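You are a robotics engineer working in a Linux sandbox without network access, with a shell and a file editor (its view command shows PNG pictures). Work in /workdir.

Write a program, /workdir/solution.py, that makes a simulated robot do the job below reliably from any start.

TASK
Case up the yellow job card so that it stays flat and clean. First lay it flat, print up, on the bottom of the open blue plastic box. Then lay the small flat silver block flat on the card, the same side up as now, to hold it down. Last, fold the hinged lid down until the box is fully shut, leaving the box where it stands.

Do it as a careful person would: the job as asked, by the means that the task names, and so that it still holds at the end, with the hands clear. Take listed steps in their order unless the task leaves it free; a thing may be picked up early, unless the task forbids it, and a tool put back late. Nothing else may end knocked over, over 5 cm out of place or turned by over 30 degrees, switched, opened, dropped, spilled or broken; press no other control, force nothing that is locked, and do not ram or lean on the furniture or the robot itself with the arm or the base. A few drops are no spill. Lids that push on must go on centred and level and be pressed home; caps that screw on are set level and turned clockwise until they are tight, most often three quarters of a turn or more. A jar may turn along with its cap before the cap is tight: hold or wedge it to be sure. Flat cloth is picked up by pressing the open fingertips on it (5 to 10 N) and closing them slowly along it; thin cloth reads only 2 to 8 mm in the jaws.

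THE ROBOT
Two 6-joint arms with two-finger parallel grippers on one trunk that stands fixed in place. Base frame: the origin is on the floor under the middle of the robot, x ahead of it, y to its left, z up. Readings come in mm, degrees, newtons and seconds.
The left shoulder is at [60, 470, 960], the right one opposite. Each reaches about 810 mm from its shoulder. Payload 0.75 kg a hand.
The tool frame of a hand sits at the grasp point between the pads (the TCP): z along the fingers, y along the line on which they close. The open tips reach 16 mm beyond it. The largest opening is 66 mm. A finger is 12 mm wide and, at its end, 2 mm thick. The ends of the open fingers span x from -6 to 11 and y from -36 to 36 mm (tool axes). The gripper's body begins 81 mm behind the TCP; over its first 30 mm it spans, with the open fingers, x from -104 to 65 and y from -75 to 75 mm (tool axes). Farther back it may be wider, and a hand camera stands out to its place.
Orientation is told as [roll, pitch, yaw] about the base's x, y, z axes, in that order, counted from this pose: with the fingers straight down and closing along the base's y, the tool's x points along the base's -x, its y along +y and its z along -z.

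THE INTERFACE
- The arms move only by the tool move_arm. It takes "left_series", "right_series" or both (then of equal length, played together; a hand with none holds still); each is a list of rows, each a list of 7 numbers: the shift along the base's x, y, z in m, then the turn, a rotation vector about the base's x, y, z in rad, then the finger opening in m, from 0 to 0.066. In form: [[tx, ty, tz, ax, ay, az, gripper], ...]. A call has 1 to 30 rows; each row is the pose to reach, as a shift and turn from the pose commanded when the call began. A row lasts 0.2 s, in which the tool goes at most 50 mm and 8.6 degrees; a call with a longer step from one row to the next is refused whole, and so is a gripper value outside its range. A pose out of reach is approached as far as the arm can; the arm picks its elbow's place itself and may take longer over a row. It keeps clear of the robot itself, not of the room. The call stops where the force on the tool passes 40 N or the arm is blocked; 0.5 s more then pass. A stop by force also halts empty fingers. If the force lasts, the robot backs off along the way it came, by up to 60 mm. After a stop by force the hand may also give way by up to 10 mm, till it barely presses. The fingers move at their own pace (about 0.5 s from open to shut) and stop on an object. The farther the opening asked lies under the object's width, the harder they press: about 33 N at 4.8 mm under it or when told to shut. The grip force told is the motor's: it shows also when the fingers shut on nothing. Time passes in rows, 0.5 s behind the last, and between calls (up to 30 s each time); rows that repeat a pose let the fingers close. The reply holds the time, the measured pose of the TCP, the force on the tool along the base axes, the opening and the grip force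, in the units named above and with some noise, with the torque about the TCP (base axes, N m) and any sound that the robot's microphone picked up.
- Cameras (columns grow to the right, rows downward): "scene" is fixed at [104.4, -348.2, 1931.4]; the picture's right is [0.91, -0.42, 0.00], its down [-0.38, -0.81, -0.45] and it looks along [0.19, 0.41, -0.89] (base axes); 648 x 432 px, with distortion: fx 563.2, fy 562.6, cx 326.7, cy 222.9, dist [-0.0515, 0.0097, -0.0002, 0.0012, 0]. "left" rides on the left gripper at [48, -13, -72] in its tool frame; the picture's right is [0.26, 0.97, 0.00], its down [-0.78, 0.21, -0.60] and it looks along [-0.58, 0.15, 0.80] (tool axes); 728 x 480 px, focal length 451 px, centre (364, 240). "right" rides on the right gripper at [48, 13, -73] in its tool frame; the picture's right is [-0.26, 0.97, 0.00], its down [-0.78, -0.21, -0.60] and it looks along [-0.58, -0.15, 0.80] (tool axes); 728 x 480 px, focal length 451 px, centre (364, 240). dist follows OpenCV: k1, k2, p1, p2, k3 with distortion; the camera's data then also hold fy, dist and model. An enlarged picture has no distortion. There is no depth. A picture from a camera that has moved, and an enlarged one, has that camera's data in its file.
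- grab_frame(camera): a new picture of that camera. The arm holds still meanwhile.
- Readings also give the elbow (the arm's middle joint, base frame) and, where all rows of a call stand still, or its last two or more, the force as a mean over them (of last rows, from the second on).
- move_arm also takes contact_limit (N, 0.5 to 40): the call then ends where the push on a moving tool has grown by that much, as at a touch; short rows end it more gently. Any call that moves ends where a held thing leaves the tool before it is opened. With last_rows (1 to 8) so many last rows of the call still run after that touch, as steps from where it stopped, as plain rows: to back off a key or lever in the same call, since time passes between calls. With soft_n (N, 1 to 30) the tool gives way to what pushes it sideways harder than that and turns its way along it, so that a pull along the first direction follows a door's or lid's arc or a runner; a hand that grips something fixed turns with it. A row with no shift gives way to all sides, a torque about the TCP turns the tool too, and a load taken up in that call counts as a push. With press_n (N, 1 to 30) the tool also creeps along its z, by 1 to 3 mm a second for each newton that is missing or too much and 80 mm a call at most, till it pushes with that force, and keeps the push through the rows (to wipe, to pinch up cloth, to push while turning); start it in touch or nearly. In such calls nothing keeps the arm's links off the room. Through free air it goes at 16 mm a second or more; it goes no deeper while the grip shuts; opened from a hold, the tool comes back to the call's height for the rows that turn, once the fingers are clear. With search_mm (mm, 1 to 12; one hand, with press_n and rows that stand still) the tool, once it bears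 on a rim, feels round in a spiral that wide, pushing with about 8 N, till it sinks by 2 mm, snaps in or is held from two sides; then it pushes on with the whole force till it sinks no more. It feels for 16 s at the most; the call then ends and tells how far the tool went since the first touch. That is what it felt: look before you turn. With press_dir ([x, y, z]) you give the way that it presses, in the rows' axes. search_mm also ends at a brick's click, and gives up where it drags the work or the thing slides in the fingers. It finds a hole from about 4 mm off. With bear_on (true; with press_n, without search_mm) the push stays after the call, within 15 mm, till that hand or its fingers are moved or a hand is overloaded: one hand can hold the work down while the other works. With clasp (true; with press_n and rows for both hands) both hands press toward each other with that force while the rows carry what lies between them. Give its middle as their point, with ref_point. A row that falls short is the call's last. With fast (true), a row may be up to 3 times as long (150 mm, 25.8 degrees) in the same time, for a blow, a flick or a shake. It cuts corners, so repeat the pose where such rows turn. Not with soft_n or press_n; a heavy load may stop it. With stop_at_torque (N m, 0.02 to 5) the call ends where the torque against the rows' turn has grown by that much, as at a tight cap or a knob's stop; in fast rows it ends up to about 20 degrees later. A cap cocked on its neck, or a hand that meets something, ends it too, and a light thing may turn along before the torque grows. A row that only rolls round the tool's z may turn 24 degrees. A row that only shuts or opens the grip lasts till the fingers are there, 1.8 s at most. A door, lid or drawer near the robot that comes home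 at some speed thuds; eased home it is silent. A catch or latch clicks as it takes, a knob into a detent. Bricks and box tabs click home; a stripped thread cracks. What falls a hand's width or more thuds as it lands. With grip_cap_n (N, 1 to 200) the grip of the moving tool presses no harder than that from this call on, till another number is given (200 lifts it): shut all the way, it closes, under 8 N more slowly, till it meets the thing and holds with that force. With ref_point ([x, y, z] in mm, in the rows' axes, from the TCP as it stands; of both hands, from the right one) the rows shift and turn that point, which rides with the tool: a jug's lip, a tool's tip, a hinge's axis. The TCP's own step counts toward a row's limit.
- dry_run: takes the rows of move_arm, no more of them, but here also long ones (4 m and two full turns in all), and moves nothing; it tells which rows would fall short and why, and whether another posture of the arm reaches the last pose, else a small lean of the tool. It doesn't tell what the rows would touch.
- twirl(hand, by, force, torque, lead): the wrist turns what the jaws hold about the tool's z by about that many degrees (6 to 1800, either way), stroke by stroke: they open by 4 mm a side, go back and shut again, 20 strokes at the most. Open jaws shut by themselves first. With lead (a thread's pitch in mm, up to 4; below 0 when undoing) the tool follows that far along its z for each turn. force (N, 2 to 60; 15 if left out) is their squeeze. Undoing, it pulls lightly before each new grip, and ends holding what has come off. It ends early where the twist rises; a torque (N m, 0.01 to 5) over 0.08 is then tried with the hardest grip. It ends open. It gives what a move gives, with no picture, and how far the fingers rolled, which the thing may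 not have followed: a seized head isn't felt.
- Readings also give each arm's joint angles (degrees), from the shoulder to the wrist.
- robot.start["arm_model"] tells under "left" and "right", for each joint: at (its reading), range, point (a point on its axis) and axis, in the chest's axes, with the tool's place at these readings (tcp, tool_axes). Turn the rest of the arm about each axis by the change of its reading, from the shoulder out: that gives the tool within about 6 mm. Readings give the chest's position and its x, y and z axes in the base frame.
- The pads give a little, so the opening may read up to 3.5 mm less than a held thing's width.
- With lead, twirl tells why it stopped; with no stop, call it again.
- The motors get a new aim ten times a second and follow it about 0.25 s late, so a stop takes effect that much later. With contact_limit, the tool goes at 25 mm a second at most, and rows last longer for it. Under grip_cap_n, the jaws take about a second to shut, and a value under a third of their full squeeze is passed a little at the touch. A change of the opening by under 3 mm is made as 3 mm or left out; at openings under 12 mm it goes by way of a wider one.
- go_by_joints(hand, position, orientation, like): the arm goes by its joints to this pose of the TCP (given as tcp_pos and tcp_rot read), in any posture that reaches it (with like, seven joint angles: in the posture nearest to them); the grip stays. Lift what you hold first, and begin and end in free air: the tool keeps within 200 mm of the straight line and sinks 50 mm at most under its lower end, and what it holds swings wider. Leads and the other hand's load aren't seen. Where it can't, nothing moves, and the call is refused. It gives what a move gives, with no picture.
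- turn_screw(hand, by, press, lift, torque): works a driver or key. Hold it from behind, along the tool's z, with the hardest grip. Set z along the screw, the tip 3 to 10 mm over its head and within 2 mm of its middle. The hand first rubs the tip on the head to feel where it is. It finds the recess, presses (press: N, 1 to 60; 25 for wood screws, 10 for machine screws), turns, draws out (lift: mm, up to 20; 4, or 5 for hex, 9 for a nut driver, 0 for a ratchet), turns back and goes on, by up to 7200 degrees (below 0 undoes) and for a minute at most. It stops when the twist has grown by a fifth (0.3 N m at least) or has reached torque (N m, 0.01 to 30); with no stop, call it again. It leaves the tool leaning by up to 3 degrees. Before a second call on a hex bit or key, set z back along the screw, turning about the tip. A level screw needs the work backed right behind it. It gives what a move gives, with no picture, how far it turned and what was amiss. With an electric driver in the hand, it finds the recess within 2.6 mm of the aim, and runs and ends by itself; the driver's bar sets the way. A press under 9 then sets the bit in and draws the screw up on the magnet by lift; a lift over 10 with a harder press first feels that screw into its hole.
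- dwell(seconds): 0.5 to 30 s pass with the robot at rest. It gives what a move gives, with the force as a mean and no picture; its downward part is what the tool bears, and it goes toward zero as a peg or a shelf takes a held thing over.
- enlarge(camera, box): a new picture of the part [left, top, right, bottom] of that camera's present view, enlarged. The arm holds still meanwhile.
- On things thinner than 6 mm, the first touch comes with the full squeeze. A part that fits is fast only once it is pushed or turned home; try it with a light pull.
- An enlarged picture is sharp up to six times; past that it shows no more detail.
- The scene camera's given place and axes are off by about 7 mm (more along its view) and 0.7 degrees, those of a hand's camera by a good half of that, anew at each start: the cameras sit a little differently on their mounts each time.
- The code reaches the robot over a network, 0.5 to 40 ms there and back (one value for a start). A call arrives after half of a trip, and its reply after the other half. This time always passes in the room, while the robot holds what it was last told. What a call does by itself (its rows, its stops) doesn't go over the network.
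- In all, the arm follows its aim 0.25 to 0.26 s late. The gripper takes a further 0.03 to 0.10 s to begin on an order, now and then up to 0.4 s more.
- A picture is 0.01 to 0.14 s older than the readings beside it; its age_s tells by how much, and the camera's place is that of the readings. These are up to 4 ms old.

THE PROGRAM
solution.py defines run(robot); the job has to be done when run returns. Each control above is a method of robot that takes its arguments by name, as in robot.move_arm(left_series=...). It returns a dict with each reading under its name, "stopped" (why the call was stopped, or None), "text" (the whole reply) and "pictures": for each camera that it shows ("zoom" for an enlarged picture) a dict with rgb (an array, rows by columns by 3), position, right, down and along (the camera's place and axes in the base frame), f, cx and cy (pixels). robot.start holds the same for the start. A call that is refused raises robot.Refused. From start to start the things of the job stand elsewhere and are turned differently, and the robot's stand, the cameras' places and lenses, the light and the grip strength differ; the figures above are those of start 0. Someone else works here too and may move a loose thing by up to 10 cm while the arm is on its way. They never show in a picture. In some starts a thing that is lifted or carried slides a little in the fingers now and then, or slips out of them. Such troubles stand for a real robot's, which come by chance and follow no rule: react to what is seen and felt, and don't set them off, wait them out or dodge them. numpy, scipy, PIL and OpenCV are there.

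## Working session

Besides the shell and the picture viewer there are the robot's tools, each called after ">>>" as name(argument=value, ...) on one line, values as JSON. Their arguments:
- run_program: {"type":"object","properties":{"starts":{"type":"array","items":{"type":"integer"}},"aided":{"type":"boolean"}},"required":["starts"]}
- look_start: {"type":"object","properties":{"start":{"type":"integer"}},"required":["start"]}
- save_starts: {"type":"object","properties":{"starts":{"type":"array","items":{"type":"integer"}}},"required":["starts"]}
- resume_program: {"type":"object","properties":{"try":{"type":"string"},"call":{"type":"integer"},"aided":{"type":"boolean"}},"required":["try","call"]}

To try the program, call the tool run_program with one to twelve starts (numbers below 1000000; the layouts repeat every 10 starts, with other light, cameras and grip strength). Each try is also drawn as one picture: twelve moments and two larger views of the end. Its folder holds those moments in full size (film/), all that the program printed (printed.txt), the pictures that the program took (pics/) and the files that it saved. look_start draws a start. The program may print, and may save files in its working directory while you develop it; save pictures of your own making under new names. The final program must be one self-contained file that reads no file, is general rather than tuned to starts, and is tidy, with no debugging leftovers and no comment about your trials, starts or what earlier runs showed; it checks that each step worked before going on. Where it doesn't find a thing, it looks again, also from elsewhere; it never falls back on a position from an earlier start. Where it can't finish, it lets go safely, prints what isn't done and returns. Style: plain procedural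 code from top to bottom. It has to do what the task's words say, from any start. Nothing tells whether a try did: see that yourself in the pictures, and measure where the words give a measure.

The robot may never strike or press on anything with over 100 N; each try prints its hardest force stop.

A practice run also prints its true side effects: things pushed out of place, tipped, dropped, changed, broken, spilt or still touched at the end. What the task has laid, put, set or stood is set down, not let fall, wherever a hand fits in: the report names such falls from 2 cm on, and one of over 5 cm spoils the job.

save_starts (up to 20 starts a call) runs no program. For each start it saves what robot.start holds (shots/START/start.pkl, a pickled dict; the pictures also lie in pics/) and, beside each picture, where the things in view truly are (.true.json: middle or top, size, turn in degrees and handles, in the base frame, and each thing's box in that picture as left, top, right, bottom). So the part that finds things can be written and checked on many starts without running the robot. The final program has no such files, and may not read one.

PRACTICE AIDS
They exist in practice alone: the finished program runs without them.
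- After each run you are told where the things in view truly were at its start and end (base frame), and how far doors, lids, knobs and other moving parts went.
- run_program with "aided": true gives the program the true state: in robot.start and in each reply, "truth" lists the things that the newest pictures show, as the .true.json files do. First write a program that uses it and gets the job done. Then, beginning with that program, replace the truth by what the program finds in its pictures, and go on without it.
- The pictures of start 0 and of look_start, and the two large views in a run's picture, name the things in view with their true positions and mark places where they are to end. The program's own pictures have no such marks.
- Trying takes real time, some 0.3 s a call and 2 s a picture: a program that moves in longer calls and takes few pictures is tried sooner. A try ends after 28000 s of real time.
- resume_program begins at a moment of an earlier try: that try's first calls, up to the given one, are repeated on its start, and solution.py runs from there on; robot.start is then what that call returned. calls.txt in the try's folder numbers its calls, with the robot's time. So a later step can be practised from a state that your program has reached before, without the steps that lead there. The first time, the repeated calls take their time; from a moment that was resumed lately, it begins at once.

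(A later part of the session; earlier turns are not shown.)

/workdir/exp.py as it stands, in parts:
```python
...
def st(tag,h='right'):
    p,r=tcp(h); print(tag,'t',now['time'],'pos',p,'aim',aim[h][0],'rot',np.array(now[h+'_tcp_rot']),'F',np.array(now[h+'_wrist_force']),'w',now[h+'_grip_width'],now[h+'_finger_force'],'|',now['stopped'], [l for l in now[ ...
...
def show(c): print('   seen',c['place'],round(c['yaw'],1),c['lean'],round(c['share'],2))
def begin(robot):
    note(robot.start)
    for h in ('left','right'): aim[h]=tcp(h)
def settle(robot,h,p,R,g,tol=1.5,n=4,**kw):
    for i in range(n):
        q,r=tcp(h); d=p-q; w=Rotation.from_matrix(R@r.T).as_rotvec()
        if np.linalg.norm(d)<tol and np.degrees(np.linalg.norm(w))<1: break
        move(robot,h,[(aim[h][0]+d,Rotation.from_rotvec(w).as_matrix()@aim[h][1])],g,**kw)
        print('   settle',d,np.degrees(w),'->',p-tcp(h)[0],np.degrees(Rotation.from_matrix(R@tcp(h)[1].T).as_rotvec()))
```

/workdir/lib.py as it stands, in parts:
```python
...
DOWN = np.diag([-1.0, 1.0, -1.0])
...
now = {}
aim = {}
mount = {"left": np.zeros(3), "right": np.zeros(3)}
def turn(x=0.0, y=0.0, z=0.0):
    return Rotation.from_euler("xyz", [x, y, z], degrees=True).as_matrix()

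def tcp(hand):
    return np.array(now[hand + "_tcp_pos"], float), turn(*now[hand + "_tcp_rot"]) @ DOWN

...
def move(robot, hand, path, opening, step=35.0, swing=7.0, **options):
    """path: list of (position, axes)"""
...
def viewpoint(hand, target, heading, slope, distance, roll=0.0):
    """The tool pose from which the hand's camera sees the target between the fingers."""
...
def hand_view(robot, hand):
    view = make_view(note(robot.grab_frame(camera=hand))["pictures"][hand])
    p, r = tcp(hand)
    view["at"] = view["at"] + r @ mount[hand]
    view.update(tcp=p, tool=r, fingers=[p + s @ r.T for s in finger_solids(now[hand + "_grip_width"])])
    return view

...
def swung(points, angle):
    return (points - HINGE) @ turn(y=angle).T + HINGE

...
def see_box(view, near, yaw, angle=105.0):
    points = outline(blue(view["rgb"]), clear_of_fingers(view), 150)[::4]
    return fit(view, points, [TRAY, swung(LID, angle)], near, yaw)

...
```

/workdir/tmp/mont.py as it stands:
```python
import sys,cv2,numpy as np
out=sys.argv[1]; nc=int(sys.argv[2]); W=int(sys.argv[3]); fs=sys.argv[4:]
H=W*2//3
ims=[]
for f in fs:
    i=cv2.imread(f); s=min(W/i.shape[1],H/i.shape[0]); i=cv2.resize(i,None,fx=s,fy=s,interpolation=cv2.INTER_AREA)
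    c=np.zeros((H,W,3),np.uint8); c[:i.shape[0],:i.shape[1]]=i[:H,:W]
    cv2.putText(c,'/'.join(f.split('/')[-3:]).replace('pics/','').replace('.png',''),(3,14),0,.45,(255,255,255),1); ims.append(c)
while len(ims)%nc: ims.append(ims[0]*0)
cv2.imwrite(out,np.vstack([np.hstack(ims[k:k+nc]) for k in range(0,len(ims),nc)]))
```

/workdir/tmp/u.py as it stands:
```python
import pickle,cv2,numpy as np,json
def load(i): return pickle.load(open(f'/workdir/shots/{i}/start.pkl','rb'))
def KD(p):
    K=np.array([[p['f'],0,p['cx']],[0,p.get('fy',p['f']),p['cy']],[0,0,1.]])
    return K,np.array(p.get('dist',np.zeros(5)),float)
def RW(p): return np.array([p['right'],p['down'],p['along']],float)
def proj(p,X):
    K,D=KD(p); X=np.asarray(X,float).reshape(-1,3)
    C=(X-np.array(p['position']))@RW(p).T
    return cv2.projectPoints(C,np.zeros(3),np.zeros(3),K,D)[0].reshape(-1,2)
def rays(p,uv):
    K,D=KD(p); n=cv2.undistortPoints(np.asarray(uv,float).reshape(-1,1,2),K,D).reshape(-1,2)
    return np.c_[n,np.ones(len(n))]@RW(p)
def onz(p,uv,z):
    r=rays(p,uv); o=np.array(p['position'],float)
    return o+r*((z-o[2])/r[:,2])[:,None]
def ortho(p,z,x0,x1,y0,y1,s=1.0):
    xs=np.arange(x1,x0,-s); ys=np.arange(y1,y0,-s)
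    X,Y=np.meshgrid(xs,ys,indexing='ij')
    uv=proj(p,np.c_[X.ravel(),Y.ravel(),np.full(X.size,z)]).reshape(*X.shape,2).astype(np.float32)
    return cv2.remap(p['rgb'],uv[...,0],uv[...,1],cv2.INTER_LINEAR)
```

View /workdir/runs/010_start5/film.png

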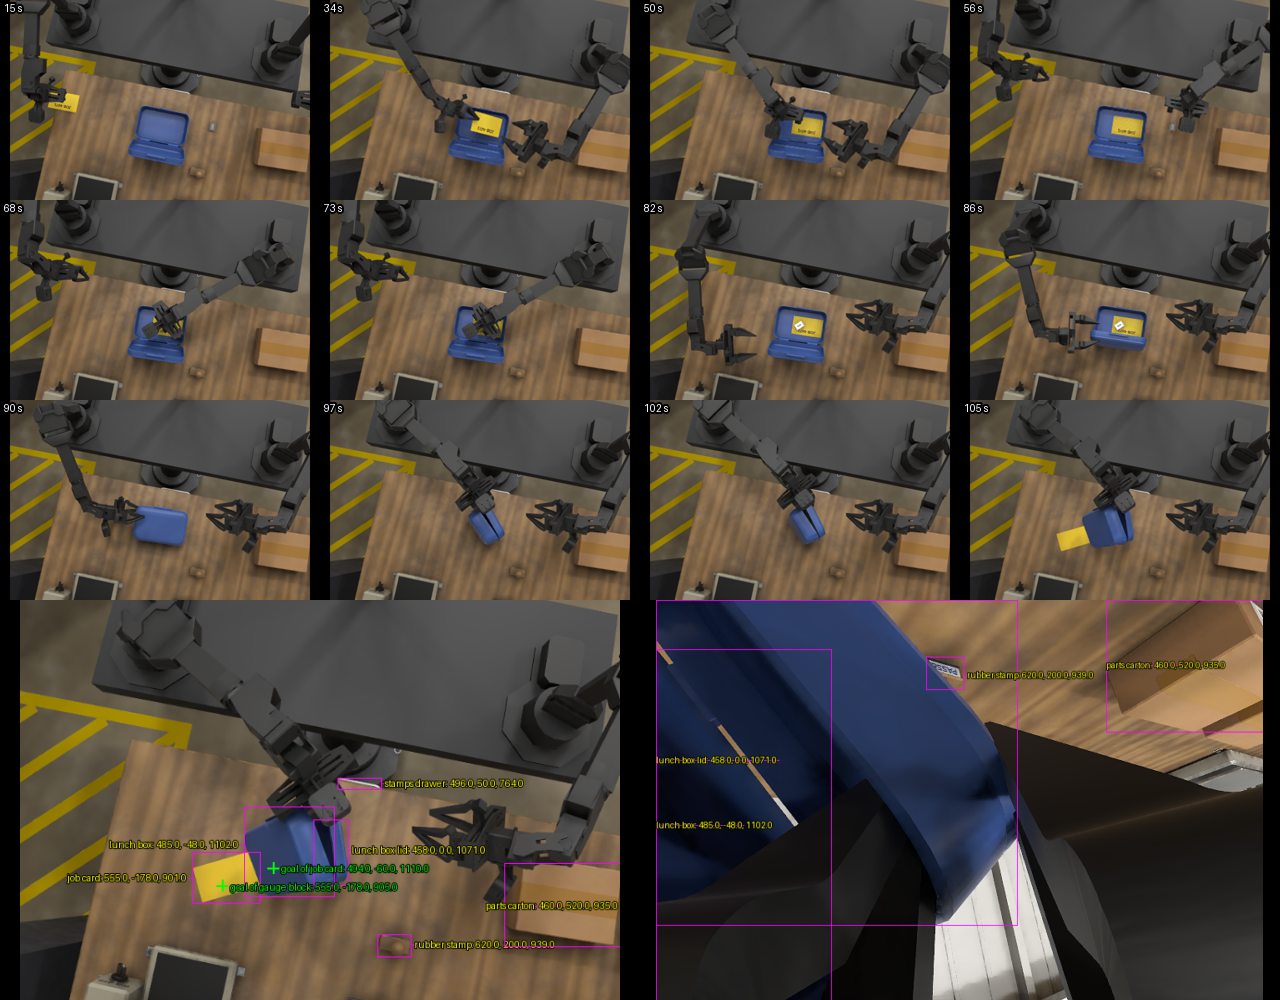

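```bash
cd /workdir && P=runs/010_start5/pics && python3 tmp/mont.py tmp/a.png 3 520 $P/081_left.png $P/090_left.png $P/095_left.png $P/102_left.png $P/105_left.png $P/113_left.png $P/122_left.png $P/128_left.png $P/131_left.png
```

```text
(no output)
```

View /workdir/tmp/a.png

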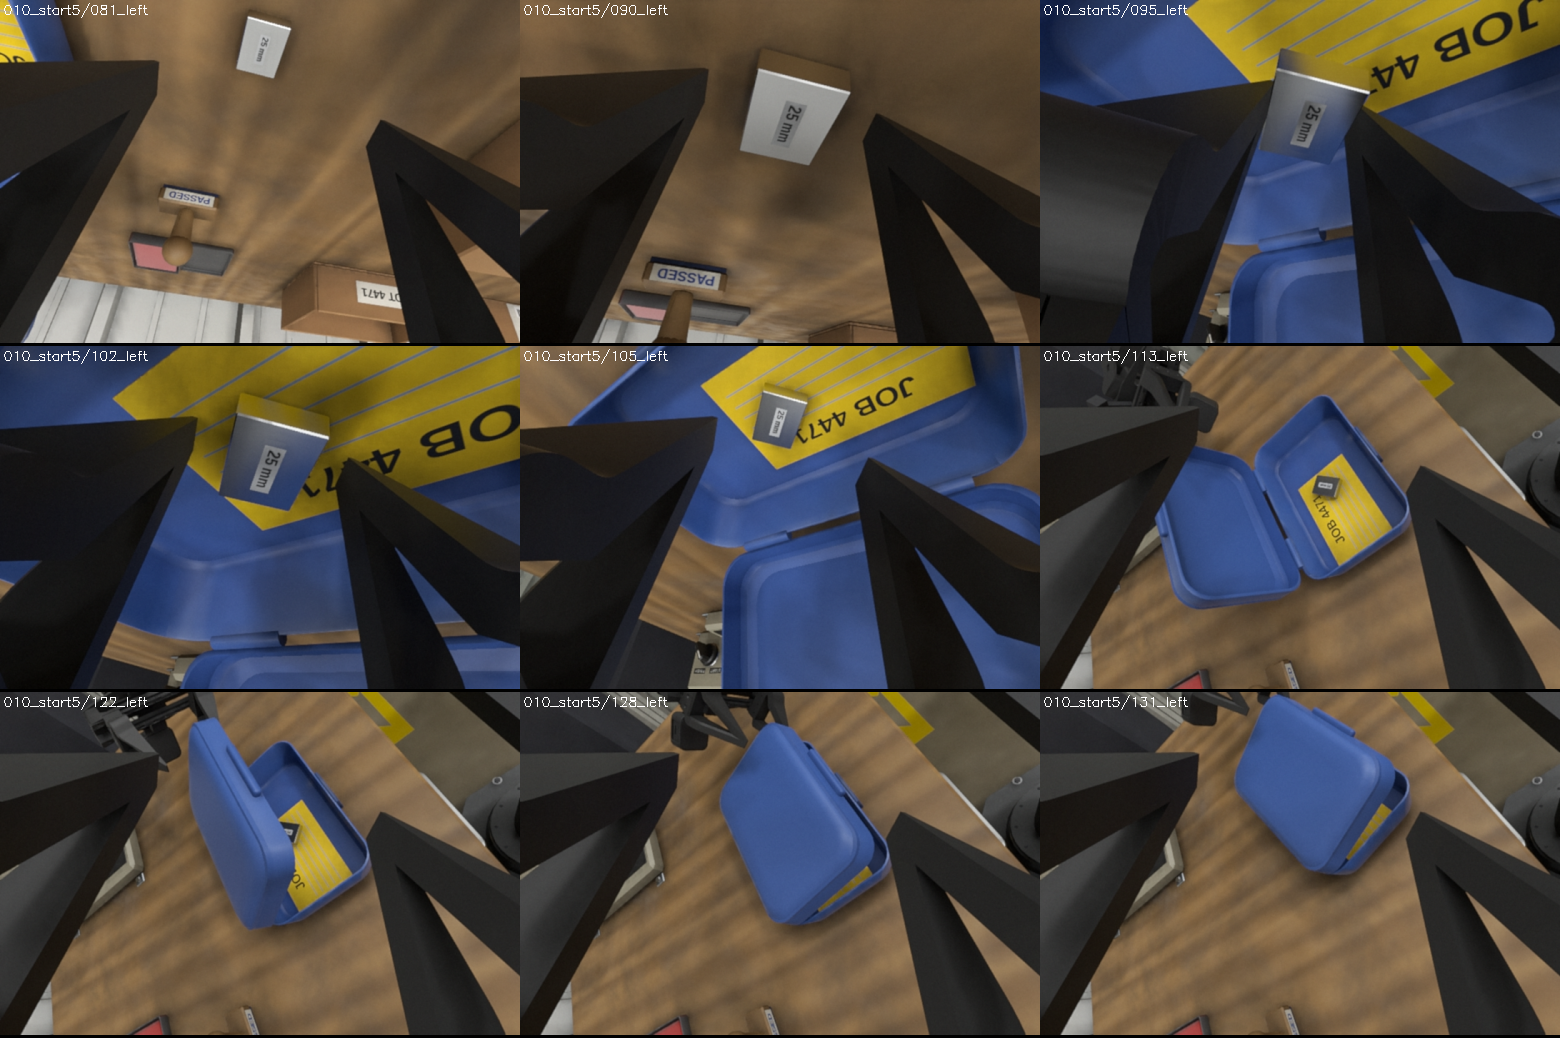

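```bash
cd /workdir
sed -n 100,112p runs/010_start5/calls.txt
cat > e6.py <<'E'
def lidnow(robot):
    r=robot.grab_frame(camera='scene')
    print('   TRUE',[(x['name'],x.get('centre'),x.get('yaw'),x.get('now')) for x in r['truth'] if x['name'] in('lunch box lid','lunch box') and 'centre' in x])
    return {x['name']:x for x in r['truth'] if 'centre' in x}
def run(robot):
    begin(robot); h='right'; mount['left']=np.array([-5.7,-.7,1.8]); mount[h]=np.array([-.1,-1.1,3.9])
    b=np.array([458,12,900.]); Y=turn(z=3); E=np.eye(3)
    def at(a,d,lift=0,p=None):
        if p is None: p=np.interp(a,[15,105],[40,-5])
        R=turn(y=a)@turn(90-p)@DOWN
        C=swung(np.array([71-95,-104.8,45.-lift]),a)
        return b+Y@(C-R@[3,-33,16-d]),E.T@Y@R
    move(robot,h,[at(105,-90,20)],66); st('lid0')
    B=see_box(hand_view(robot,h),b,3); show(B)
    b=B['place']; Y=turn(z=B['yaw']); E=turn(*B['lean'])
    def go(path,n=2,**kw):
        dp=aim[h][0]-tcp(h)[0]; dr=aim[h][1]@tcp(h)[1].T
        move(robot,h,[(p+dp,dr@r) for p,r in path],66,**kw); settle(robot,h,*path[-1],66,2.5,n)
    go([at(105,-25,20)]); st('pre'); B=see_box(hand_view(robot,h),b,3); show(B)
    go([at(105,16,20)],step=15); st('in'); lidnow(robot); hand_view(robot,h)
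    a0=105
    for a in (80,55,30,15):
        go([at(x,16,np.interp(x,[55,105],[0,20])) for x in np.arange(a0-5,a-1,-5)]); a0=a; st(f'lid {a}'); lidnow(robot); hand_view(robot,'left'); hand_view(robot,h)
    move(robot,h,[(aim[h][0]+Y@[0,-45,4],aim[h][1])],66,step=50); st('out'); lidnow(robot); hand_view(robot,'left'); hand_view(robot,h)
    R=turn(z=45)@turn(y=-30)@DOWN
    move(robot,h,[(aim[h][0]+[0,-20,70],aim[h][1]),(b+[-48,-20,170],R)],66); st('above'); lidnow(robot); hand_view(robot,h)
    move(robot,h,[aim[h]]*2+[(b+[-48,0,105],R)],0,step=12); st('near'); lidnow(robot)
    for n in (6,14,22,30):
        move(robot,h,[aim[h]]*5,0,press_n=n,press_dir=[0,0,-1]); st(f'press {n}'); lidnow(robot); hand_view(robot,'left')
    aim[h]=tcp(h)
    move(robot,h,[(aim[h][0]+[0,0,120],aim[h][1])],0); lidnow(robot); hand_view(robot,'left')
E
cat lib.py exp.py e6.py > solution.py
```

```text
100 84.7 s move_arm
101 84.7 s grab_frame
102 84.8 s grab_frame
103 85.9 s move_arm
104 86.0 s grab_frame
105 86.0 s grab_frame
106 87.2 s move_arm
107 87.2 s grab_frame
108 87.2 s grab_frame
109 88.4 s move_arm
110 88.4 s grab_frame
111 88.5 s grab_frame
112 89.7 s move_arm
```

>>> resume_program(try="runs/010_start5", call=107, aided=true)

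```text
start 5: the program ran to its end; ended at 121 s after 56 calls; force stops 0; side effects: lunch box was pushed out of place; picture: runs/011_start5/film.png
truly, at the start (base frame, mm): job card middle [440.0, -220.0, 901.0], turned -90.0 degrees; lunch box top [460.0, 20.0, 904.0], turned -90.0 degrees; gauge block middle [420.0, 230.0, 904.0], turned 0.0 degrees; lunch box lid middle [572.0, 20.0, 1010.0], turned to 105.0 degrees (shut 0.0, open 105.0); parts carton middle [460.0, 520.0, 935.0], turned -88.0 degrees; parts carton middle [460.0, 780.0, 935.0], turned -90.0 degrees
truly, at the end (base frame, mm): lunch box lid middle [464.0, -60.0, 967.0], turned to -0.0 degrees (shut 0.0, open 105.0); lunch box middle [467.0, -60.0, 921.0], turned -87.0 degrees; stamps drawer middle [496.0, 50.0, 764.0], slid to 0.0 (shut 0.0, open 368.0); rubber stamp middle [620.0, 200.0, 939.0], turned -90.0 degrees; parts carton middle [460.0, 520.0, 935.0], turned -88.0 degrees
truly, parts that move: lunch box lid turns from 0 (shut) to 105 (open) degrees: 105 at the start, -0 to 105 on the way, -0 at the end; stamps drawer slides from 0 (shut) to 368 (open) mm: 0 at the start, 0 to 0 on the way, 0 at the end; job clock mode dial turns from 0 (shut) to 70 (open) degrees: -0 at the start, -0 to -0 on the way, -0 at the end
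.0, None)]
   settle [ 0.7 -0.9 -4.2] [-0.1 -0.5 -1.2] -> [ 2.  -0.9  0.4] [ 0.2  0.2 -0.4]
lid 30 t 103.2 pos [ 460.5 -157.9 1007.8] aim [ 464.5 -157.9 1005.9] rot [63.5 22.6 16.6] F [22.5  6.3 -1.6] w 65.9 0.1 | None []
   TRUE [('lunch box lid', [467.0, -62.0, 987.0], None, 16.5), ('lunch box', [461.0, -62.0, 921.0], -87.0, None)]
   settle [-1.   1.1 -3.3] [ 0.1  0.  -0.3] -> [-0.   0.8 -1.4] [ 0.2  0.5 -0.2]
lid 15 t 105.4 pos [ 445.6 -160.2  987.7] aim [ 448.6 -158.4  981.2] rot [55.5  7.3 14.9] F [17.4  5.3 -0.3] w 65.7 0.0 | None []
   TRUE [('lunch box lid', [459.0, -63.0, 970.0], None, 2.6), ('lunch box', [461.0, -62.0, 921.0], -87.0, None)]
out t 106.3 pos [ 456.  -198.8  990.4] aim [ 459.4 -202.1  985.2] rot [55.7  7.4 14.7] F [18.3  5.3 -3.1] w 65.9 0.0 | None []
   TRUE [('lunch box lid', [459.0, -63.0, 970.0], None, 2.6), ('lunch box', [461.0, -62.0, 921.0], -87.0, None)]
above t 109.6 pos [ 386.2  -94.  1069.5] aim [ 388.5  -95.6 1063.1] rot [  0.1 -27.1  48. ] F [11.7 10.9  4.7] w 65.9 0.0 | None []
   TRUE [('lunch box lid', [459.0, -63.0, 970.0], None, 2.6), ('lunch box', [461.0, -62.0, 921.0], -87.0, None)]
near t 112.5 pos [ 382.9  -76.9 1020.5] aim [388.5 -75.6 998.1] rot [ -0.3 -29.2  48.2] F [2.4 1.2 6.3] w 0.0 24.0 | None []
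   TRUE [('lunch box lid', [459.0, -63.0, 970.0], None, 2.6), ('lunch box', [461.0, -62.0, 921.0], -87.0, None)]
press 6 t 114.1 pos [ 383.2  -76.9 1004.8] aim [388.5 -75.6 998.1] rot [ -0.3 -29.2  48.2] F [2.8 1.8 7.6] w 0.0 24.1 | None []
   TRUE [('lunch box lid', [459.0, -63.0, 970.0], None, 2.6), ('lunch box', [461.0, -62.0, 921.0], -87.0, None)]
press 14 t 115.7 pos [382.8 -77.3 975.8] aim [388.5 -75.6 998.1] rot [ -0.3 -29.1  48.2] F [2.1 1.7 6.4] w 0.0 23.6 | None []
   TRUE [('lunch box lid', [459.0, -63.0, 970.0], None, 2.6), ('lunch box', [461.0, -62.0, 921.0], -87.0, None)]
   REPLY ['heard: click']
press 22 t 117.4 pos [384.7 -73.9 965.2] aim [388.5 -75.6 998.1] rot [ -0.2 -31.4  48.3] F [ 0.5 -0.2 17.9] w 0.0 24.3 | None ['heard: click']
   TRUE [('lunch box lid', [461.0, -60.0, 967.0], None, -0.0), ('lunch box', [463.0, -60.0, 921.0], -87.0, None)]
press 30 t 119.0 pos [381.6 -75.7 920.2] aim [388.5 -75.6 998.1] rot [ -0.3 -29.3  48.4] F [0.7 1.7 6.9] w 0.0 23.8 | None []
   TRUE [('lunch box lid', [464.0, -60.0, 967.0], None, -0.0), ('lunch box', [467.0, -60.0, 921.0], -87.0, None)]
   TRUE [('lunch box lid', [464.0, -60.0, 967.0], None, -0.0), ('lunch box', [467.0, -60.0, 921.0], -87.0, None)]
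```

```bash
cd /workdir && cut -c1-250 runs/011_start5/printed.txt | head -30; sed -n 80,99p runs/010_start5/calls.txt
```

```text
lid0 t 89.4 pos [ 560.8 -195.5 1046.5] aim [ 567.4 -195.8 1032.9] rot [ -80.9   77.  -173.9] F [-18.1  -1.4   0.8] w 65.9 0.1 | None []
   seen [436.5 -75.6 893.1] 13.9 [-7.3  5.6] 0.38
   settle [-0.2 -0.3 -5.6] [-0.6 -1.   0.8] -> [ 0.4  0.1 -5. ] [-0.5 -0.2 -0.5]
   settle [ 0.4  0.1 -5. ] [-0.5 -0.2 -0.5] -> [ 0.5  0.  -4.8] [-0.5 -0.1 -0.5]
pre t 92.2 pos [ 572.4 -194.8 1029.3] aim [ 579.8 -195.2 1000.4] rot [-124.1   80.   155.8] F [-15.1  -2.6  10.3] w 65.9 0.1 | None []
   seen [476.3 -68.6 922. ] 1.5 [ 1.7 -0.9] 0.52
   settle [-10.3  19.   -4.3] [-0.   2.3  2.2] -> [-2.7  1.9 -4.3] [0.1 1.7 0.7]
   settle [-2.7  1.9 -4.3] [0.1 1.7 0.7] -> [-2.5  1.6 -5.4] [-0.4  1.4  0.6]
in t 95.0 pos [ 569.  -155.9 1029. ] aim [ 560.8 -133.8  986.2] rot [-127.7   81.4  151.1] F [-11.2 -14.   19.2] w 65.9 0.0 | None []
   TRUE [('lunch box lid', [574.0, -54.0, 1010.0], None, 105.0), ('lunch box', [463.0, -62.0, 921.0], -86.0, None)]
   settle [  7.9 -11.6   3.6] [ 0.4 -6.4 -1.9] -> [  9.3 -13.1   8. ] [-0.4 -0.5 -1.8]
   settle [  9.3 -13.1   8. ] [-0.4 -0.5 -1.8] -> [ 0.7 -2.5 10.7] [-0.3  2.  -0.2]
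lid 80 t 98.2 pos [ 535.1 -152.  1021.9] aim [ 544.7 -157.1 1001.4] rot [99.1 70.  30. ] F [-25.1  -3.3   5.9] w 65.9 0.0 | None []
   TRUE [('lunch box lid', [534.0, -57.0, 1022.0], None, 73.4), ('lunch box', [462.0, -62.0, 921.0], -86.0, None)]
   settle [-9.7  5.3 23.4] [ 0.4 -2.4  0.6] -> [ 1.4  1.6 -1. ] [-0.   0.5 -0.4]
lid 55 t 100.6 pos [ 499.9 -157.5 1032.2] aim [ 501.2 -155.7 1034.2] rot [78.3 47.  20.5] F [27.1  6.1 -3.1] w 65.9 0.1 | None []
   TRUE [('lunch box lid', [493.0, -60.0, 1011.0], None, 42.4), ('lunch box', [461.0, -62.0, 921.0], -87.0, None)]
   settle [ 0.7 -0.9 -4.2] [-0.1 -0.5 -1.2] -> [ 2.  -0.9  0.4] [ 0.2  0.2 -0.4]
lid 30 t 103.2 pos [ 460.5 -157.9 1007.8] aim [ 464.5 -157.9 1005.9] rot [63.5 22.6 16.6] F [22.5  6.3 -1.6] w 65.9 0.1 | None []
   TRUE [('lunch box lid', [467.0, -62.0, 987.0], None, 16.5), ('lunch box', [461.0, -62.0, 921.0], -87.0, None)]
   settle [-1.   1.1 -3.3] [ 0.1  0.  -0.3] -> [-0.   0.8 -1.4] [ 0.2  0.5 -0.2]
lid 15 t 105.4 pos [ 445.6 -160.2  987.7] aim [ 448.6 -158.4  981.2] rot [55.5  7.3 14.9] F [17.4  5.3 -0.3] w 65.7 0.0 | None []
   TRUE [('lunch box lid', [459.0, -63.0, 970.0], None, 2.6), ('lunch box', [461.0, -62.0, 921.0], -87.0, None)]
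out t 106.3 pos [ 456.  -198.8  990.4] aim [ 459.4 -202.1  985.2] rot [55.7  7.4 14.7] F [18.3  5.3 -3.1] w 65.9 0.0 | None []
   TRUE [('lunch box lid', [459.0, -63.0, 970.0], None, 2.6), ('lunch box', [461.0, -62.0, 921.0], -87.0, None)]
above t 109.6 pos [ 386.2  -94.  1069.5] aim [ 388.5  -95.6 1063.1] rot [  0.1 -27.1  48. ] F [11.7 10.9  4.7] w 65.9 0.0 | None []
   TRUE [('lunch box lid', [459.0, -63.0, 970.0], None, 2.6), ('lunch box', [461.0, -62.0, 921.0], -87.0, None)]
near t 112.5 pos [ 382.9  -76.9 1020.5] aim [388.5 -75.6 998.1] rot [ -0.3 -29.2  48.2] F [2.4 1.2 6.3] w 0.0 24.0 | None []
   TRUE [('lunch box lid', [459.0, -63.0, 970.0], None, 2.6), ('lunch box', [461.0, -62.0, 921.0], -87.0, None)]
press 6 t 114.1 pos [ 383.2  -76.9 1004.8] aim [388.5 -75.6 998.1] rot [ -0.3 -29.2  48.2] F [2.8 1.8 7.6] w 0.0 24.1 | None []
80 68.1 s move_arm
81 68.1 s grab_frame
82 68.2 s grab_frame
83 69.3 s move_arm
84 69.4 s grab_frame
85 70.7 s move_arm
86 70.8 s grab_frame
87 72.5 s move_arm
88 72.6 s grab_frame
89 72.6 s grab_frame
90 74.2 s move_arm
91 74.2 s grab_frame
92 74.3 s grab_frame
93 77.6 s move_arm
94 77.7 s grab_frame
95 81.6 s move_arm
96 81.7 s grab_frame
97 83.2 s move_arm
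98 83.3 s grab_frame
99 83.3 s grab_frame
```

```bash
cd /workdir && python3 - <<'E'
s=open('e6.py').read()
s=s.replace("R=turn(y=a)@turn(90-p)@DOWN","R=turn(y=a)@turn(z=-20)@turn(90-p)@DOWN").replace("71-95","71-100")
s=s.replace("move(robot,h,[at(105,-90,20)],66); st('lid0')","move(robot,h,[at(105,-110,20)],66); st('lid0')")
s=s.replace("B=see_box(hand_view(robot,h),b,3); show(B)\n    b=B['place']; Y=turn(z=B['yaw']); E=turn(*B['lean'])","B=see_box(hand_view(robot,h),b,3); show(B)")
s=s.replace("R=turn(z=45)@turn(y=-30)@DOWN","R=turn(z=45)@turn(y=-20)@DOWN")
s=s.replace("move(robot,h,[aim[h]]*2+[(b+[-48,0,105],R)],0,step=12)","move(robot,h,[aim[h]]*2+[(b+[-45,0,95],R)],0,step=12)")
s=s.replace("for n in (6,14,22,30)","for n in (5,9,13,17,21,25,30)").replace("st(f'press {n}'); lidnow(robot); hand_view(robot,'left')","st(f'press {n}'); c='click' in now['text']; lidnow(robot); hand_view(robot,'left')\n        if c: break")
s=s.replace("120],aim[h][1])],0); lidnow(robot); hand_view(robot,'left')","120],aim[h][1])],0); lidnow(robot); hand_view(robot,'left')\n    move(robot,h,[viewpoint(h,b+[-60,0,45],10,25,220,0)],66); hand_view(robot,h)")
open('e6.py','w').write(s)
E
cat lib.py exp.py e6.py > solution.py
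```

```text
(no output)
```

>>> resume_program(try="runs/010_start5", call=94, aided=true)

```text
start 5: the program ran to its end; ended at 110 s after 51 calls; force stops 0; side effects: none; picture: runs/012_start5/film.png
truly, at the start (base frame, mm): job card middle [440.0, -220.0, 901.0], turned -90.0 degrees; lunch box top [460.0, 20.0, 904.0], turned -90.0 degrees; gauge block middle [420.0, 230.0, 904.0], turned 0.0 degrees; lunch box lid middle [572.0, 20.0, 1010.0], turned to 105.0 degrees (shut 0.0, open 105.0); parts carton middle [460.0, 520.0, 935.0], turned -88.0 degrees; parts carton middle [460.0, 780.0, 935.0], turned -90.0 degrees
truly, at the end (base frame, mm): job card middle [459.0, 43.0, 905.0], turned -87.0 degrees; gauge block middle [461.0, 9.0, 911.0], turned -45.0 degrees; lunch box lid middle [456.0, 13.0, 967.0], turned to -0.0 degrees (shut 0.0, open 105.0); lunch box middle [458.0, 13.0, 921.0], turned -87.0 degrees; stamps drawer middle [496.0, 50.0, 764.0], slid to 0.0 (shut 0.0, open 368.0); rubber stamp middle [620.0, 200.0, 939.0], turned -90.0 degrees; parts carton middle [460.0, 520.0, 935.0], turned -88.0 degrees
truly, parts that move: lunch box lid turns from 0 (shut) to 105 (open) degrees: 105 at the start, -0 to 105 on the way, -0 at the end; stamps drawer slides from 0 (shut) to 368 (open) mm: 0 at the start, 0 to 0 on the way, 0 at the end; job clock mode dial turns from 0 (shut) to 70 (open) degrees: -0 at the start, -0 to -0 on the way, -0 at the end
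457.0, 12.0, 922.0], -87.0, None)]
   settle [ 0.2 -0.  -3.8] [-0.5  0.2 -0.4] -> [ 1.6 -0.5  0.3] [-0.   0.3 -0.1]
lid 55 t 90.7 pos [ 504.2  -80.3 1038.9] aim [ 506.8  -81.4 1057.5] rot [ 44.2  50.1 -29.1] F [23.3  8.9  1. ] w 65.9 0.1 | None []
   TRUE [('lunch box lid', [500.0, 15.0, 1016.0], None, 51.5), ('lunch box', [457.0, 12.0, 922.0], -87.0, None)]
   settle [ 0.5  1.  -2.5] [-0.3  0.  -0.3] -> [ 0.4  0.6 -0.9] [ 0.3  0.5 -0.1]
lid 30 t 93.1 pos [ 468.3  -77.3 1015.6] aim [ 471.8  -76.8 1030.8] rot [ 46.2  27.5 -19.8] F [18.4  8.   0.5] w 65.9 0.0 | None []
   TRUE [('lunch box lid', [474.0, 14.0, 999.0], None, 28.2), ('lunch box', [458.0, 13.0, 921.0], -87.0, None)]
lid 15 t 94.4 pos [453.6 -73.9 993.2] aim [ 456.7  -73.8 1007.9] rot [ 45.   14.6 -17.6] F [18.2  9.2 -0.6] w 65.9 0.1 | None []
   TRUE [('lunch box lid', [463.0, 13.0, 985.0], None, 14.5), ('lunch box', [457.0, 13.0, 921.0], -87.0, None)]
out t 95.3 pos [ 454.9 -115.6  999.6] aim [ 459.  -118.7 1011.9] rot [ 45.3  13.9 -17.5] F [13.9  9.1 -0.3] w 65.9 0.0 | None []
   TRUE [('lunch box lid', [456.0, 12.0, 970.0], None, 2.7), ('lunch box', [457.0, 12.0, 921.0], -87.0, None)]
above t 99.0 pos [ 404.3   -8.2 1070.6] aim [ 410.   -8. 1070.] rot [  0.6 -20.   45.5] F [-16.  -22.4 -13.5] w 65.9 0.0 | None []
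   TRUE [('lunch box lid', [456.0, 12.0, 970.0], None, 2.6), ('lunch box', [457.0, 12.0, 921.0], -87.0, None)]
near t 101.9 pos [ 407.4   11.9 1000.5] aim [413.  12. 995.] rot [  0.3 -20.3  45.9] F [2.6 3.4 7. ] w 0.0 24.2 | None []
   TRUE [('lunch box lid', [456.0, 12.0, 970.0], None, 2.6), ('lunch box', [457.0, 12.0, 921.0], -87.0, None)]
press 5 t 103.5 pos [407.7  12.5 996. ] aim [413.  12. 995.] rot [  0.3 -20.8  45.9] F [3.4 3.3 9.3] w 0.0 23.5 | None []
   TRUE [('lunch box lid', [456.0, 13.0, 969.0], None, 1.8), ('lunch box', [458.0, 13.0, 921.0], -87.0, None)]
press 9 t 105.1 pos [407.7  12.5 995.7] aim [413.  12. 995.] rot [  0.4 -21.2  45.9] F [ 6.6  8.3 15.6] w 0.0 24.4 | None []
   TRUE [('lunch box lid', [456.0, 13.0, 969.0], None, 1.7), ('lunch box', [458.0, 13.0, 921.0], -87.0, None)]
   REPLY ['heard: click']
press 13 t 106.7 pos [407.3  12.7 993. ] aim [413.  12. 995.] rot [  0.4 -21.5  45.9] F [ 6.9  9.3 17.5] w 0.0 24.0 | None ['heard: click']
   TRUE [('lunch box lid', [456.0, 13.0, 968.0], None, 0.5), ('lunch box', [458.0, 13.0, 921.0], -87.0, None)]
   TRUE [('lunch box lid', [456.0, 13.0, 967.0], None, -0.0), ('lunch box', [458.0, 13.0, 921.0], -87.0, None)]
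```

```bash
cd /workdir && cut -c1-250 runs/012_start5/printed.txt | head -14; P=runs/012_start5/pics; ls $P | grep -v scene | grep png | tr '\n' ' '; python3 tmp/mont.py tmp/a.png 4 400 $(ls $P/*_right.png) $(ls $P/*_left.png | sed -n '3,5p;$p')
```

```text
lid0 t 81.4 pos [ 571.1 -209.8 1080.4] aim [ 579.  -208.4 1080.8] rot [ -30.6   63.8 -119.9] F [-24.1  -5.   -5.4] w 65.9 0.1 | None []
   seen [459.8  10.2 906.7] 4.1 [-0.5 -2.4] 0.92
   settle [-0.9 -0.2  2.4] [ 0.3 -0.   0.1] -> [-1.9 -1.   1.2] [ 0.  -0.1  0.4]
pre t 83.5 pos [ 576.4 -128.  1049.7] aim [ 581.6 -127.9 1053.7] rot [ -33.2   65.1 -122.9] F [-23.8  -6.9  -4.2] w 65.9 0.1 | None []
   seen [447.7  -0.7 887.5] 11.8 [-3.4 -5.4] 0.38
   settle [ 2.1  0.8 -3.8] [-0.1 -0.1 -0. ] -> [-0.  -0.1  0.9] [ 0.  -0.3  0.1]
in t 85.5 pos [ 572.4  -90.6 1035.6] aim [ 579.7  -89.7 1036.7] rot [ -33.6   65.  -123. ] F [-24.6 -10.   -3.1] w 65.9 0.1 | None []
   TRUE [('lunch box lid', [569.0, 18.0, 1010.0], None, 105.0), ('lunch box', [458.0, 12.0, 922.0], -87.0, None)]
   settle [-6.3 -0.4 18.8] [-0.1 -1.5  0.8] -> [-0.1 -0.9  2.2] [-0.   0.1 -0.1]
lid 80 t 88.0 pos [ 540.1  -84.7 1041. ] aim [ 540.9  -85.2 1063.1] rot [ 20.1  67.7 -61.1] F [10.6  4.8 -4. ] w 65.9 0.0 | None []
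   TRUE [('lunch box lid', [553.0, 17.0, 1017.0], None, 91.7), ('lunch box', [457.0, 12.0, 922.0], -87.0, None)]
   settle [ 0.2 -0.  -3.8] [-0.5  0.2 -0.4] -> [ 1.6 -0.5  0.3] [-0.   0.3 -0.1]
lid 55 t 90.7 pos [ 504.2  -80.3 1038.9] aim [ 506.8  -81.4 1057.5] rot [ 44.2  50.1 -29.1] F [23.3  8.9  1. ] w 65.9 0.1 | None []
   TRUE [('lunch box lid', [500.0, 15.0, 1016.0], None, 51.5), ('lunch box', [457.0, 12.0, 922.0], -87.0, None)]
111_left.png 114_right.png 117_right.png 121_right.png 125_left.png 126_right.png 130_left.png 131_right.png 135_left.png 136_right.png 139_left.png 140_right.png 143_left.png 144_right.png 147_right.png 152_left.png 155_left.png 158_left.png 161_left.png 163_right.png 
```

View /workdir/tmp/a.png

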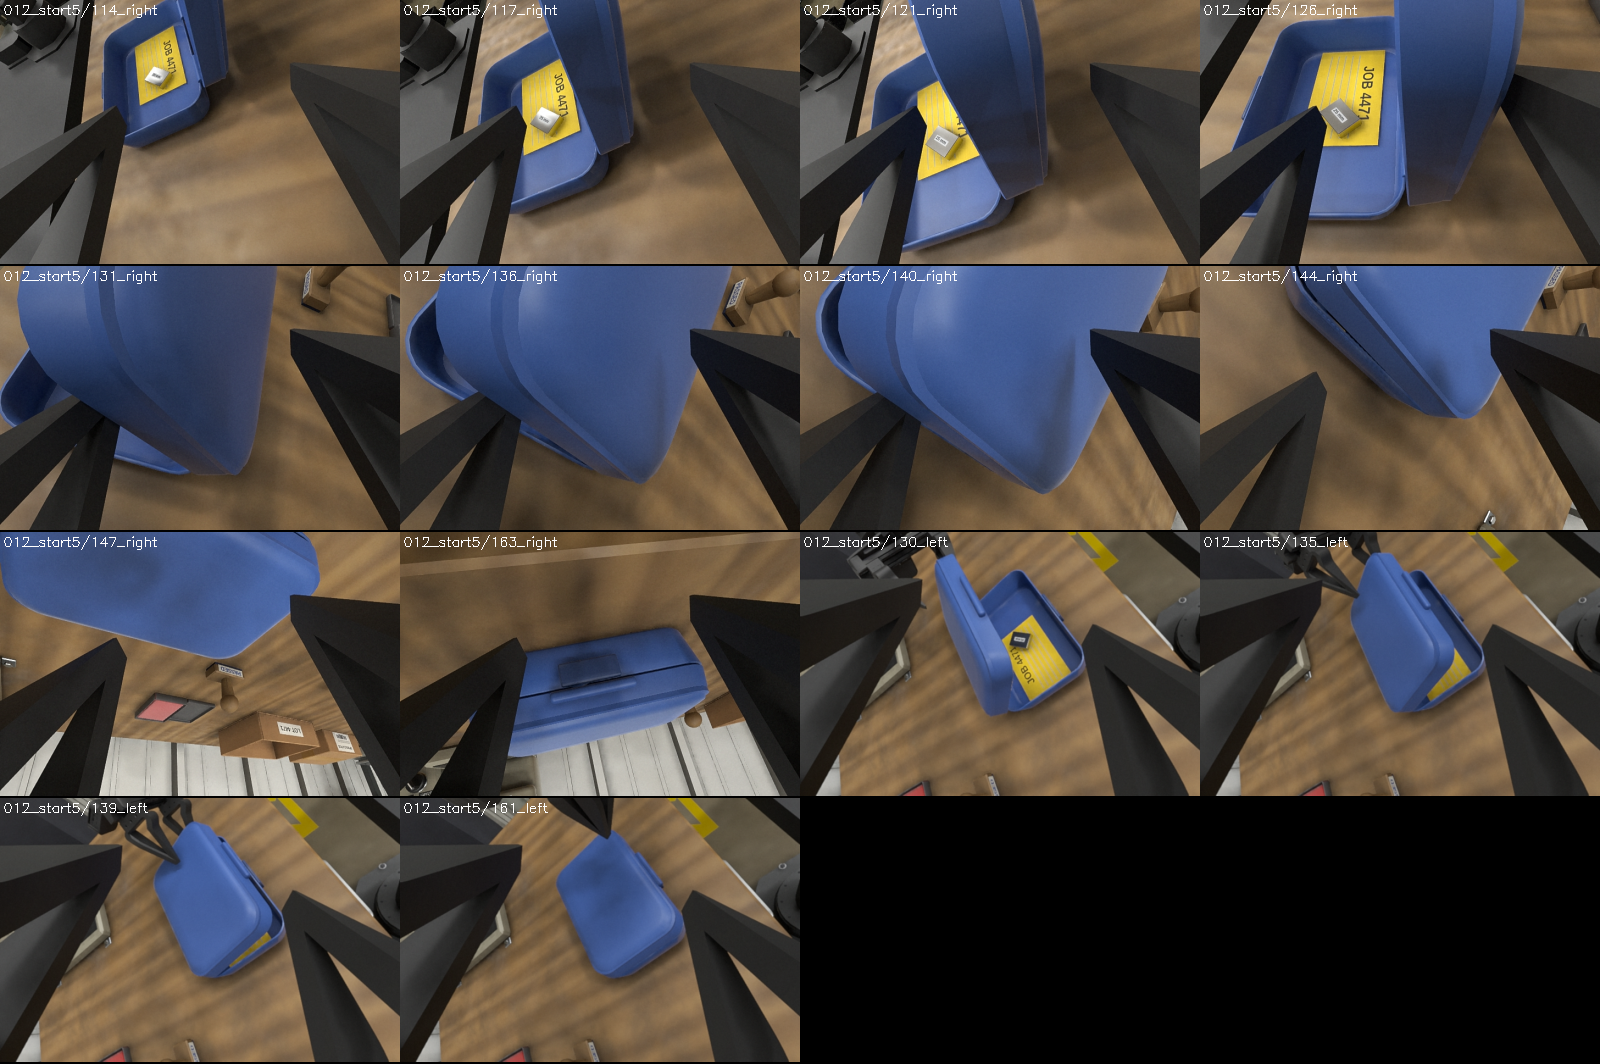

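```bash
cd /workdir
python3 - <<'E'
import json,pickle
for i in range(10):
    t=json.load(open(f'shots/{i}/pics/000_scene.true.json'))['things']; d=pickle.load(open(f'shots/{i}/start.pkl','rb'))
    print(i,[(x['name'][:9],x['centre'][:2]) for x in t if 'centre' in x and x['name'] in('lunch box','job card','gauge block')],d['left_tcp_pos'],d['right_tcp_pos'],d['pictures']['scene']['position'])
print(d['arm_model']['right']); print([k for k in d]); print({k:v for k,v in d['pictures']['scene'].items() if k!='rgb'}); print({k:v for k,v in d['pictures']['left'].items() if k!='rgb'})
E
```

```text
0 [('job card', [390.0, -170.0]), ('gauge blo', [370.0, 280.0]), ('lunch box', [410.0, 70.0])] [298.9, 191.1, 1188.3] [300.3, -470.0, 1157.5] [ 104.4 -348.2 1931.4]
1 [('job card', [440.0, -220.0]), ('gauge blo', [420.0, 230.0]), ('lunch box', [460.0, 20.0])] [265.6, 117.9, 1187.3] [300.2, -469.8, 1157.3] [ 190.4 -221.  1957. ]
2 [('job card', [390.0, -270.0]), ('gauge blo', [370.0, 180.0]), ('lunch box', [410.0, -30.0])] [300.3, 470.2, 1183.4] [297.5, -193.7, 1187.3] [ 224.8  176.8 2005.8]
3 [('job card', [390.0, -270.0]), ('gauge blo', [370.0, 180.0]), ('lunch box', [410.0, -30.0])] [300.4, 469.7, 1184.8] [259.3, -130.2, 1187.6] [ 414.1  367.3 1959. ]
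4 [('job card', [440.0, -220.0]), ('gauge blo', [420.0, 230.0]), ('lunch box', [460.0, 20.0])] [253.0, 143.7, 1187.8] [264.1, -120.4, 1187.4] [ 399.  -317.8 1843.7]
5 [('job card', [440.0, -220.0]), ('gauge blo', [420.0, 230.0])] [300.4, 470.5, 1158.0] [300.4, -469.7, 1157.5] [ 478.1   23.5 2025.9]
6 [('job card', [440.0, -220.0]), ('gauge blo', [420.0, 230.0]), ('lunch box', [460.0, 20.0])] [258.7, 132.2, 1187.4] [261.3, -126.2, 1187.4] [ 368.6  151.8 1884.1]
7 [('job card', [440.0, -220.0]), ('gauge blo', [420.0, 230.0]), ('lunch box', [460.0, 20.0])] [267.5, 113.4, 1186.7] [300.3, -470.4, 1157.2] [ 384.5 -218.4 1972.1]
8 [('job card', [440.0, -220.0]), ('gauge blo', [420.0, 230.0])] [300.3, 470.2, 1157.1] [300.3, -470.2, 1156.9] [ 154.8 -288.4 1961.6]
9 [('job card', [390.0, -220.0]), ('gauge blo', [370.0, 230.0]), ('lunch box', [410.0, 20.0])] [300.5, 470.6, 1185.2] [262.5, -124.7, 1187.3] [ 363.3  -86.9 1973.2]
{'at': [59.62, 17.87, 0.0, 39.95, -0.01, 122.86, 59.61], 'range': [[-175.0, 175.0], [-104.0, 70.0], [0.0, 0.0], [2.0, 178.0], [-175.0, 175.0], [-105.0, 126.0], [-175.0, 175.0]], 'point': [[60.0, -470.0, -48.1], [60.0, -470.0, 0.0], [60.0, -470.0, 0.0], [135.2, -341.7, 267.3], [220.8, -195.7, 373.8], [263.6, -122.7, 427.0], [263.0, -123.7, 322.3]], 'axis': [[0.0, 0.0, 1.0], [-0.8627, 0.5057, 0.0], [0.0, 0.0, 0.0], [-0.8627, 0.5057, 0.0], [0.428, 0.7302, 0.5326], [-0.8626, 0.5058, -0.0002], [-0.0058, -0.0103, -0.9999]], 'slides': [False, False, False, False, False, False, False], 'tcp': [262.5, -124.7, 227.3], 'tool_axes': [[-1.0, 0.0008, 0.005], [0.0007, 0.9999, -0.0103], [-0.005, -0.0103, -0.9999]]}
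['stopped', 'text', 'time', 'left_tcp_pos', 'left_tcp_rot', 'left_wrist_force', 'left_torque', 'left_grip_width', 'left_finger_force', 'left_joint angles', 'left_elbow', 'right_tcp_pos', 'right_tcp_rot', 'right_wrist_force', 'right_torque', 'right_grip_width', 'right_finger_force', 'right_joint angles', 'right_elbow', 'chest position', 'chest axes', 'pictures', 'arm_model']
{'position': array([ 363.3,  -86.9, 1973.2]), 'right': array([0.8115, 0.5843, 0.    ]), 'down': array([ 0.5785, -0.8034, -0.1409]), 'along': array([-0.0823,  0.1143, -0.99  ]), 'f': 524.5, 'cx': 326.7, 'cy': 222.9, 'fy': 523.9, 'dist': array([-0.0515,  0.0097, -0.0002,  0.0012,  0.    ]), 'model': 'radial', 'age_s': 0.018}
{'position': array([ 253.4,  457.6, 1259. ]), 'right': array([-0.2545,  0.9671,  0.0041]), 'down': array([0.7817, 0.2032, 0.5896]), 'along': array([ 0.5694,  0.1533, -0.8077]), 'f': 451.1, 'cx': 364.0, 'cy': 240.0, 'age_s': 0.037}
```

>>> save_starts(starts=[20,21,22,23,24,25,26,27,28,29,30,31,32,33,34,35,36,37,38,39])

```text
shots/20: start.pkl, pics/000_scene.true.json, pics/000_right.true.json, pics/000_left.true.json
shots/21: start.pkl, pics/000_scene.true.json, pics/000_right.true.json, pics/000_left.true.json
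shots/22: start.pkl, pics/000_scene.true.json, pics/000_right.true.json, pics/000_left.true.json
shots/23: start.pkl, pics/000_scene.true.json, pics/000_right.true.json, pics/000_left.true.json
shots/24: start.pkl, pics/000_scene.true.json, pics/000_right.true.json, pics/000_left.true.json
shots/25: start.pkl, pics/000_scene.true.json, pics/000_right.true.json, pics/000_left.true.json
shots/26: start.pkl, pics/000_scene.true.json, pics/000_right.true.json, pics/000_left.true.json
shots/27: start.pkl, pics/000_scene.true.json, pics/000_right.true.json, pics/000_left.true.json
shots/28: start.pkl, pics/000_scene.true.json, pics/000_right.true.json, pics/000_left.true.json
shots/29: start.pkl, pics/000_scene.true.json, pics/000_right.true.json, pics/000_left.true.json
shots/30: start.pkl, pics/000_scene.true.json, pics/000_right.true.json, pics/000_left.true.json
shots/31: start.pkl, pics/000_scene.true.json, pics/000_right.true.json, pics/000_left.true.json
shots/32: start.pkl, pics/000_scene.true.json, pics/000_right.true.json, pics/000_left.true.json
shots/33: start.pkl, pics/000_scene.true.json, pics/000_right.true.json, pics/000_left.true.json
shots/34: start.pkl, pics/000_scene.true.json, pics/000_right.true.json, pics/000_left.true.json
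shots/35: start.pkl, pics/000_scene.true.json, pics/000_right.true.json, pics/000_left.true.json
shots/36: start.pkl, pics/000_scene.true.json, pics/000_right.true.json, pics/000_left.true.json
shots/37: start.pkl, pics/000_scene.true.json, pics/000_right.true.json, pics/000_left.true.json
shots/38: start.pkl, pics/000_scene.true.json, pics/000_right.true.json, pics/000_left.true.json
shots/39: start.pkl, pics/000_scene.true.json, pics/000_right.true.json, pics/000_left.true.json
```

```bash
cd /workdir && cat > tmp/col.py <<'E'
import sys; sys.path.insert(0,'tmp')
from u import *
B={0:(410,70),1:(460,20),2:(410,-30),3:(410,-30),4:(460,20),5:(460,20),6:(460,20),7:(460,20),8:(460,20),9:(410,20)}
np.set_printoptions(precision=2,suppress=True,linewidth=220)
rows={}
for i in range(40):
    d=load(i); b=np.array([*B[i%10],900.])
    for cam in ('scene','left','right'):
        p=d['pictures'][cam]; f=cv2.GaussianBlur(p['rgb'].astype(np.float32),(0,0),1.)+4
        for n,pts in dict(wood=[[150,-200,0],[-100,-150,0],[100,-330,0],[-100,140,0],[80,300,0]],card=[[-35,-240,2],[-35,-270,2],[-35,-210,2]],box=[[0,0,4],[20,40,4],[20,-40,4]],floor=[[0,-560,0],[40,-600,0],[-40,-640,0]]).items():
            if cam!='scene': continue
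            uv=proj(p,b+pts).astype(int); ok=(uv>0).all(1)&(uv<[648,432]).all(1)
            if ok.sum()<2: continue
            c=f[uv[ok,1],uv[ok,0]]; c=c[np.argsort(c.sum(1))[-2 if n!='floor' else 0]]
            rows.setdefault(n,[]).append([np.log(c[0]/c[2]),np.log(c[0]/c[1]),np.log(c[1]/c[2]),c.max()])
for n,r in rows.items():
    r=np.array(r); print(n,len(r))
    for k,t in enumerate(('R/B','R/G','G/B','max')): print('  ',t,np.sort(r[:,k])[np.r_[0:5,len(r)//2,-5:0]])
E
python3 tmp/col.py; python3 tmp/mont.py tmp/a.png 5 320 $(for i in $(seq 20 39); do echo shots/$i/pics/000_scene.png; done)
```

```text
wood 40
   R/B [0.34 0.39 0.44 0.44 0.46 0.55 0.68 0.69 0.69 0.69 0.7 ]
   R/G [0.08 0.16 0.18 0.18 0.18 0.23 0.26 0.27 0.27 0.28 0.3 ]
   G/B [0.22 0.25 0.25 0.26 0.26 0.32 0.42 0.43 0.43 0.44 0.44]
   max [117.2  127.4  128.45 129.95 132.71 146.96 172.82 174.13 175.06 182.69 194.68]
card 40
   R/B [0.13 0.82 0.82 0.86 0.88 1.13 1.27 1.28 1.31 1.36 1.38]
   R/G [-0.09  0.02  0.03  0.05  0.05  0.12  0.16  0.16  0.16  0.18  0.19]
   G/B [0.22 0.76 0.8  0.8  0.83 1.02 1.13 1.15 1.15 1.2  1.2 ]
   max [ 89.58 192.38 193.08 195.37 196.52 233.71 257.48 257.95 258.35 258.62 258.83]
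box 40
   R/B [-0.84 -0.82 -0.81 -0.81 -0.76 -0.67 -0.53 -0.51 -0.5  -0.48 -0.46]
   R/G [-0.35 -0.32 -0.3  -0.3  -0.28 -0.23 -0.17 -0.16 -0.15 -0.13 -0.12]
   G/B [-0.52 -0.51 -0.49 -0.49 -0.49 -0.43 -0.38 -0.36 -0.35 -0.33 -0.32]
   max [135.26 136.61 138.11 138.89 139.88 162.7  186.24 189.95 197.68 197.79 199.5 ]
floor 19
   R/B [-0.09  0.05  0.06  0.07  0.12  0.4   0.62  0.79  0.9   1.64  3.31]
   R/G [-0.05  0.03  0.03  0.04  0.04  0.09  0.14  0.15  0.15  0.17  0.17]
   G/B [-0.04  0.    0.03  0.03  0.08  0.29  0.51  0.64  0.78  1.47  3.16]
   max [ 41.22  44.68  46.34  50.57  51.75  83.79 108.34 112.08 119.29 121.58 157.24]
```

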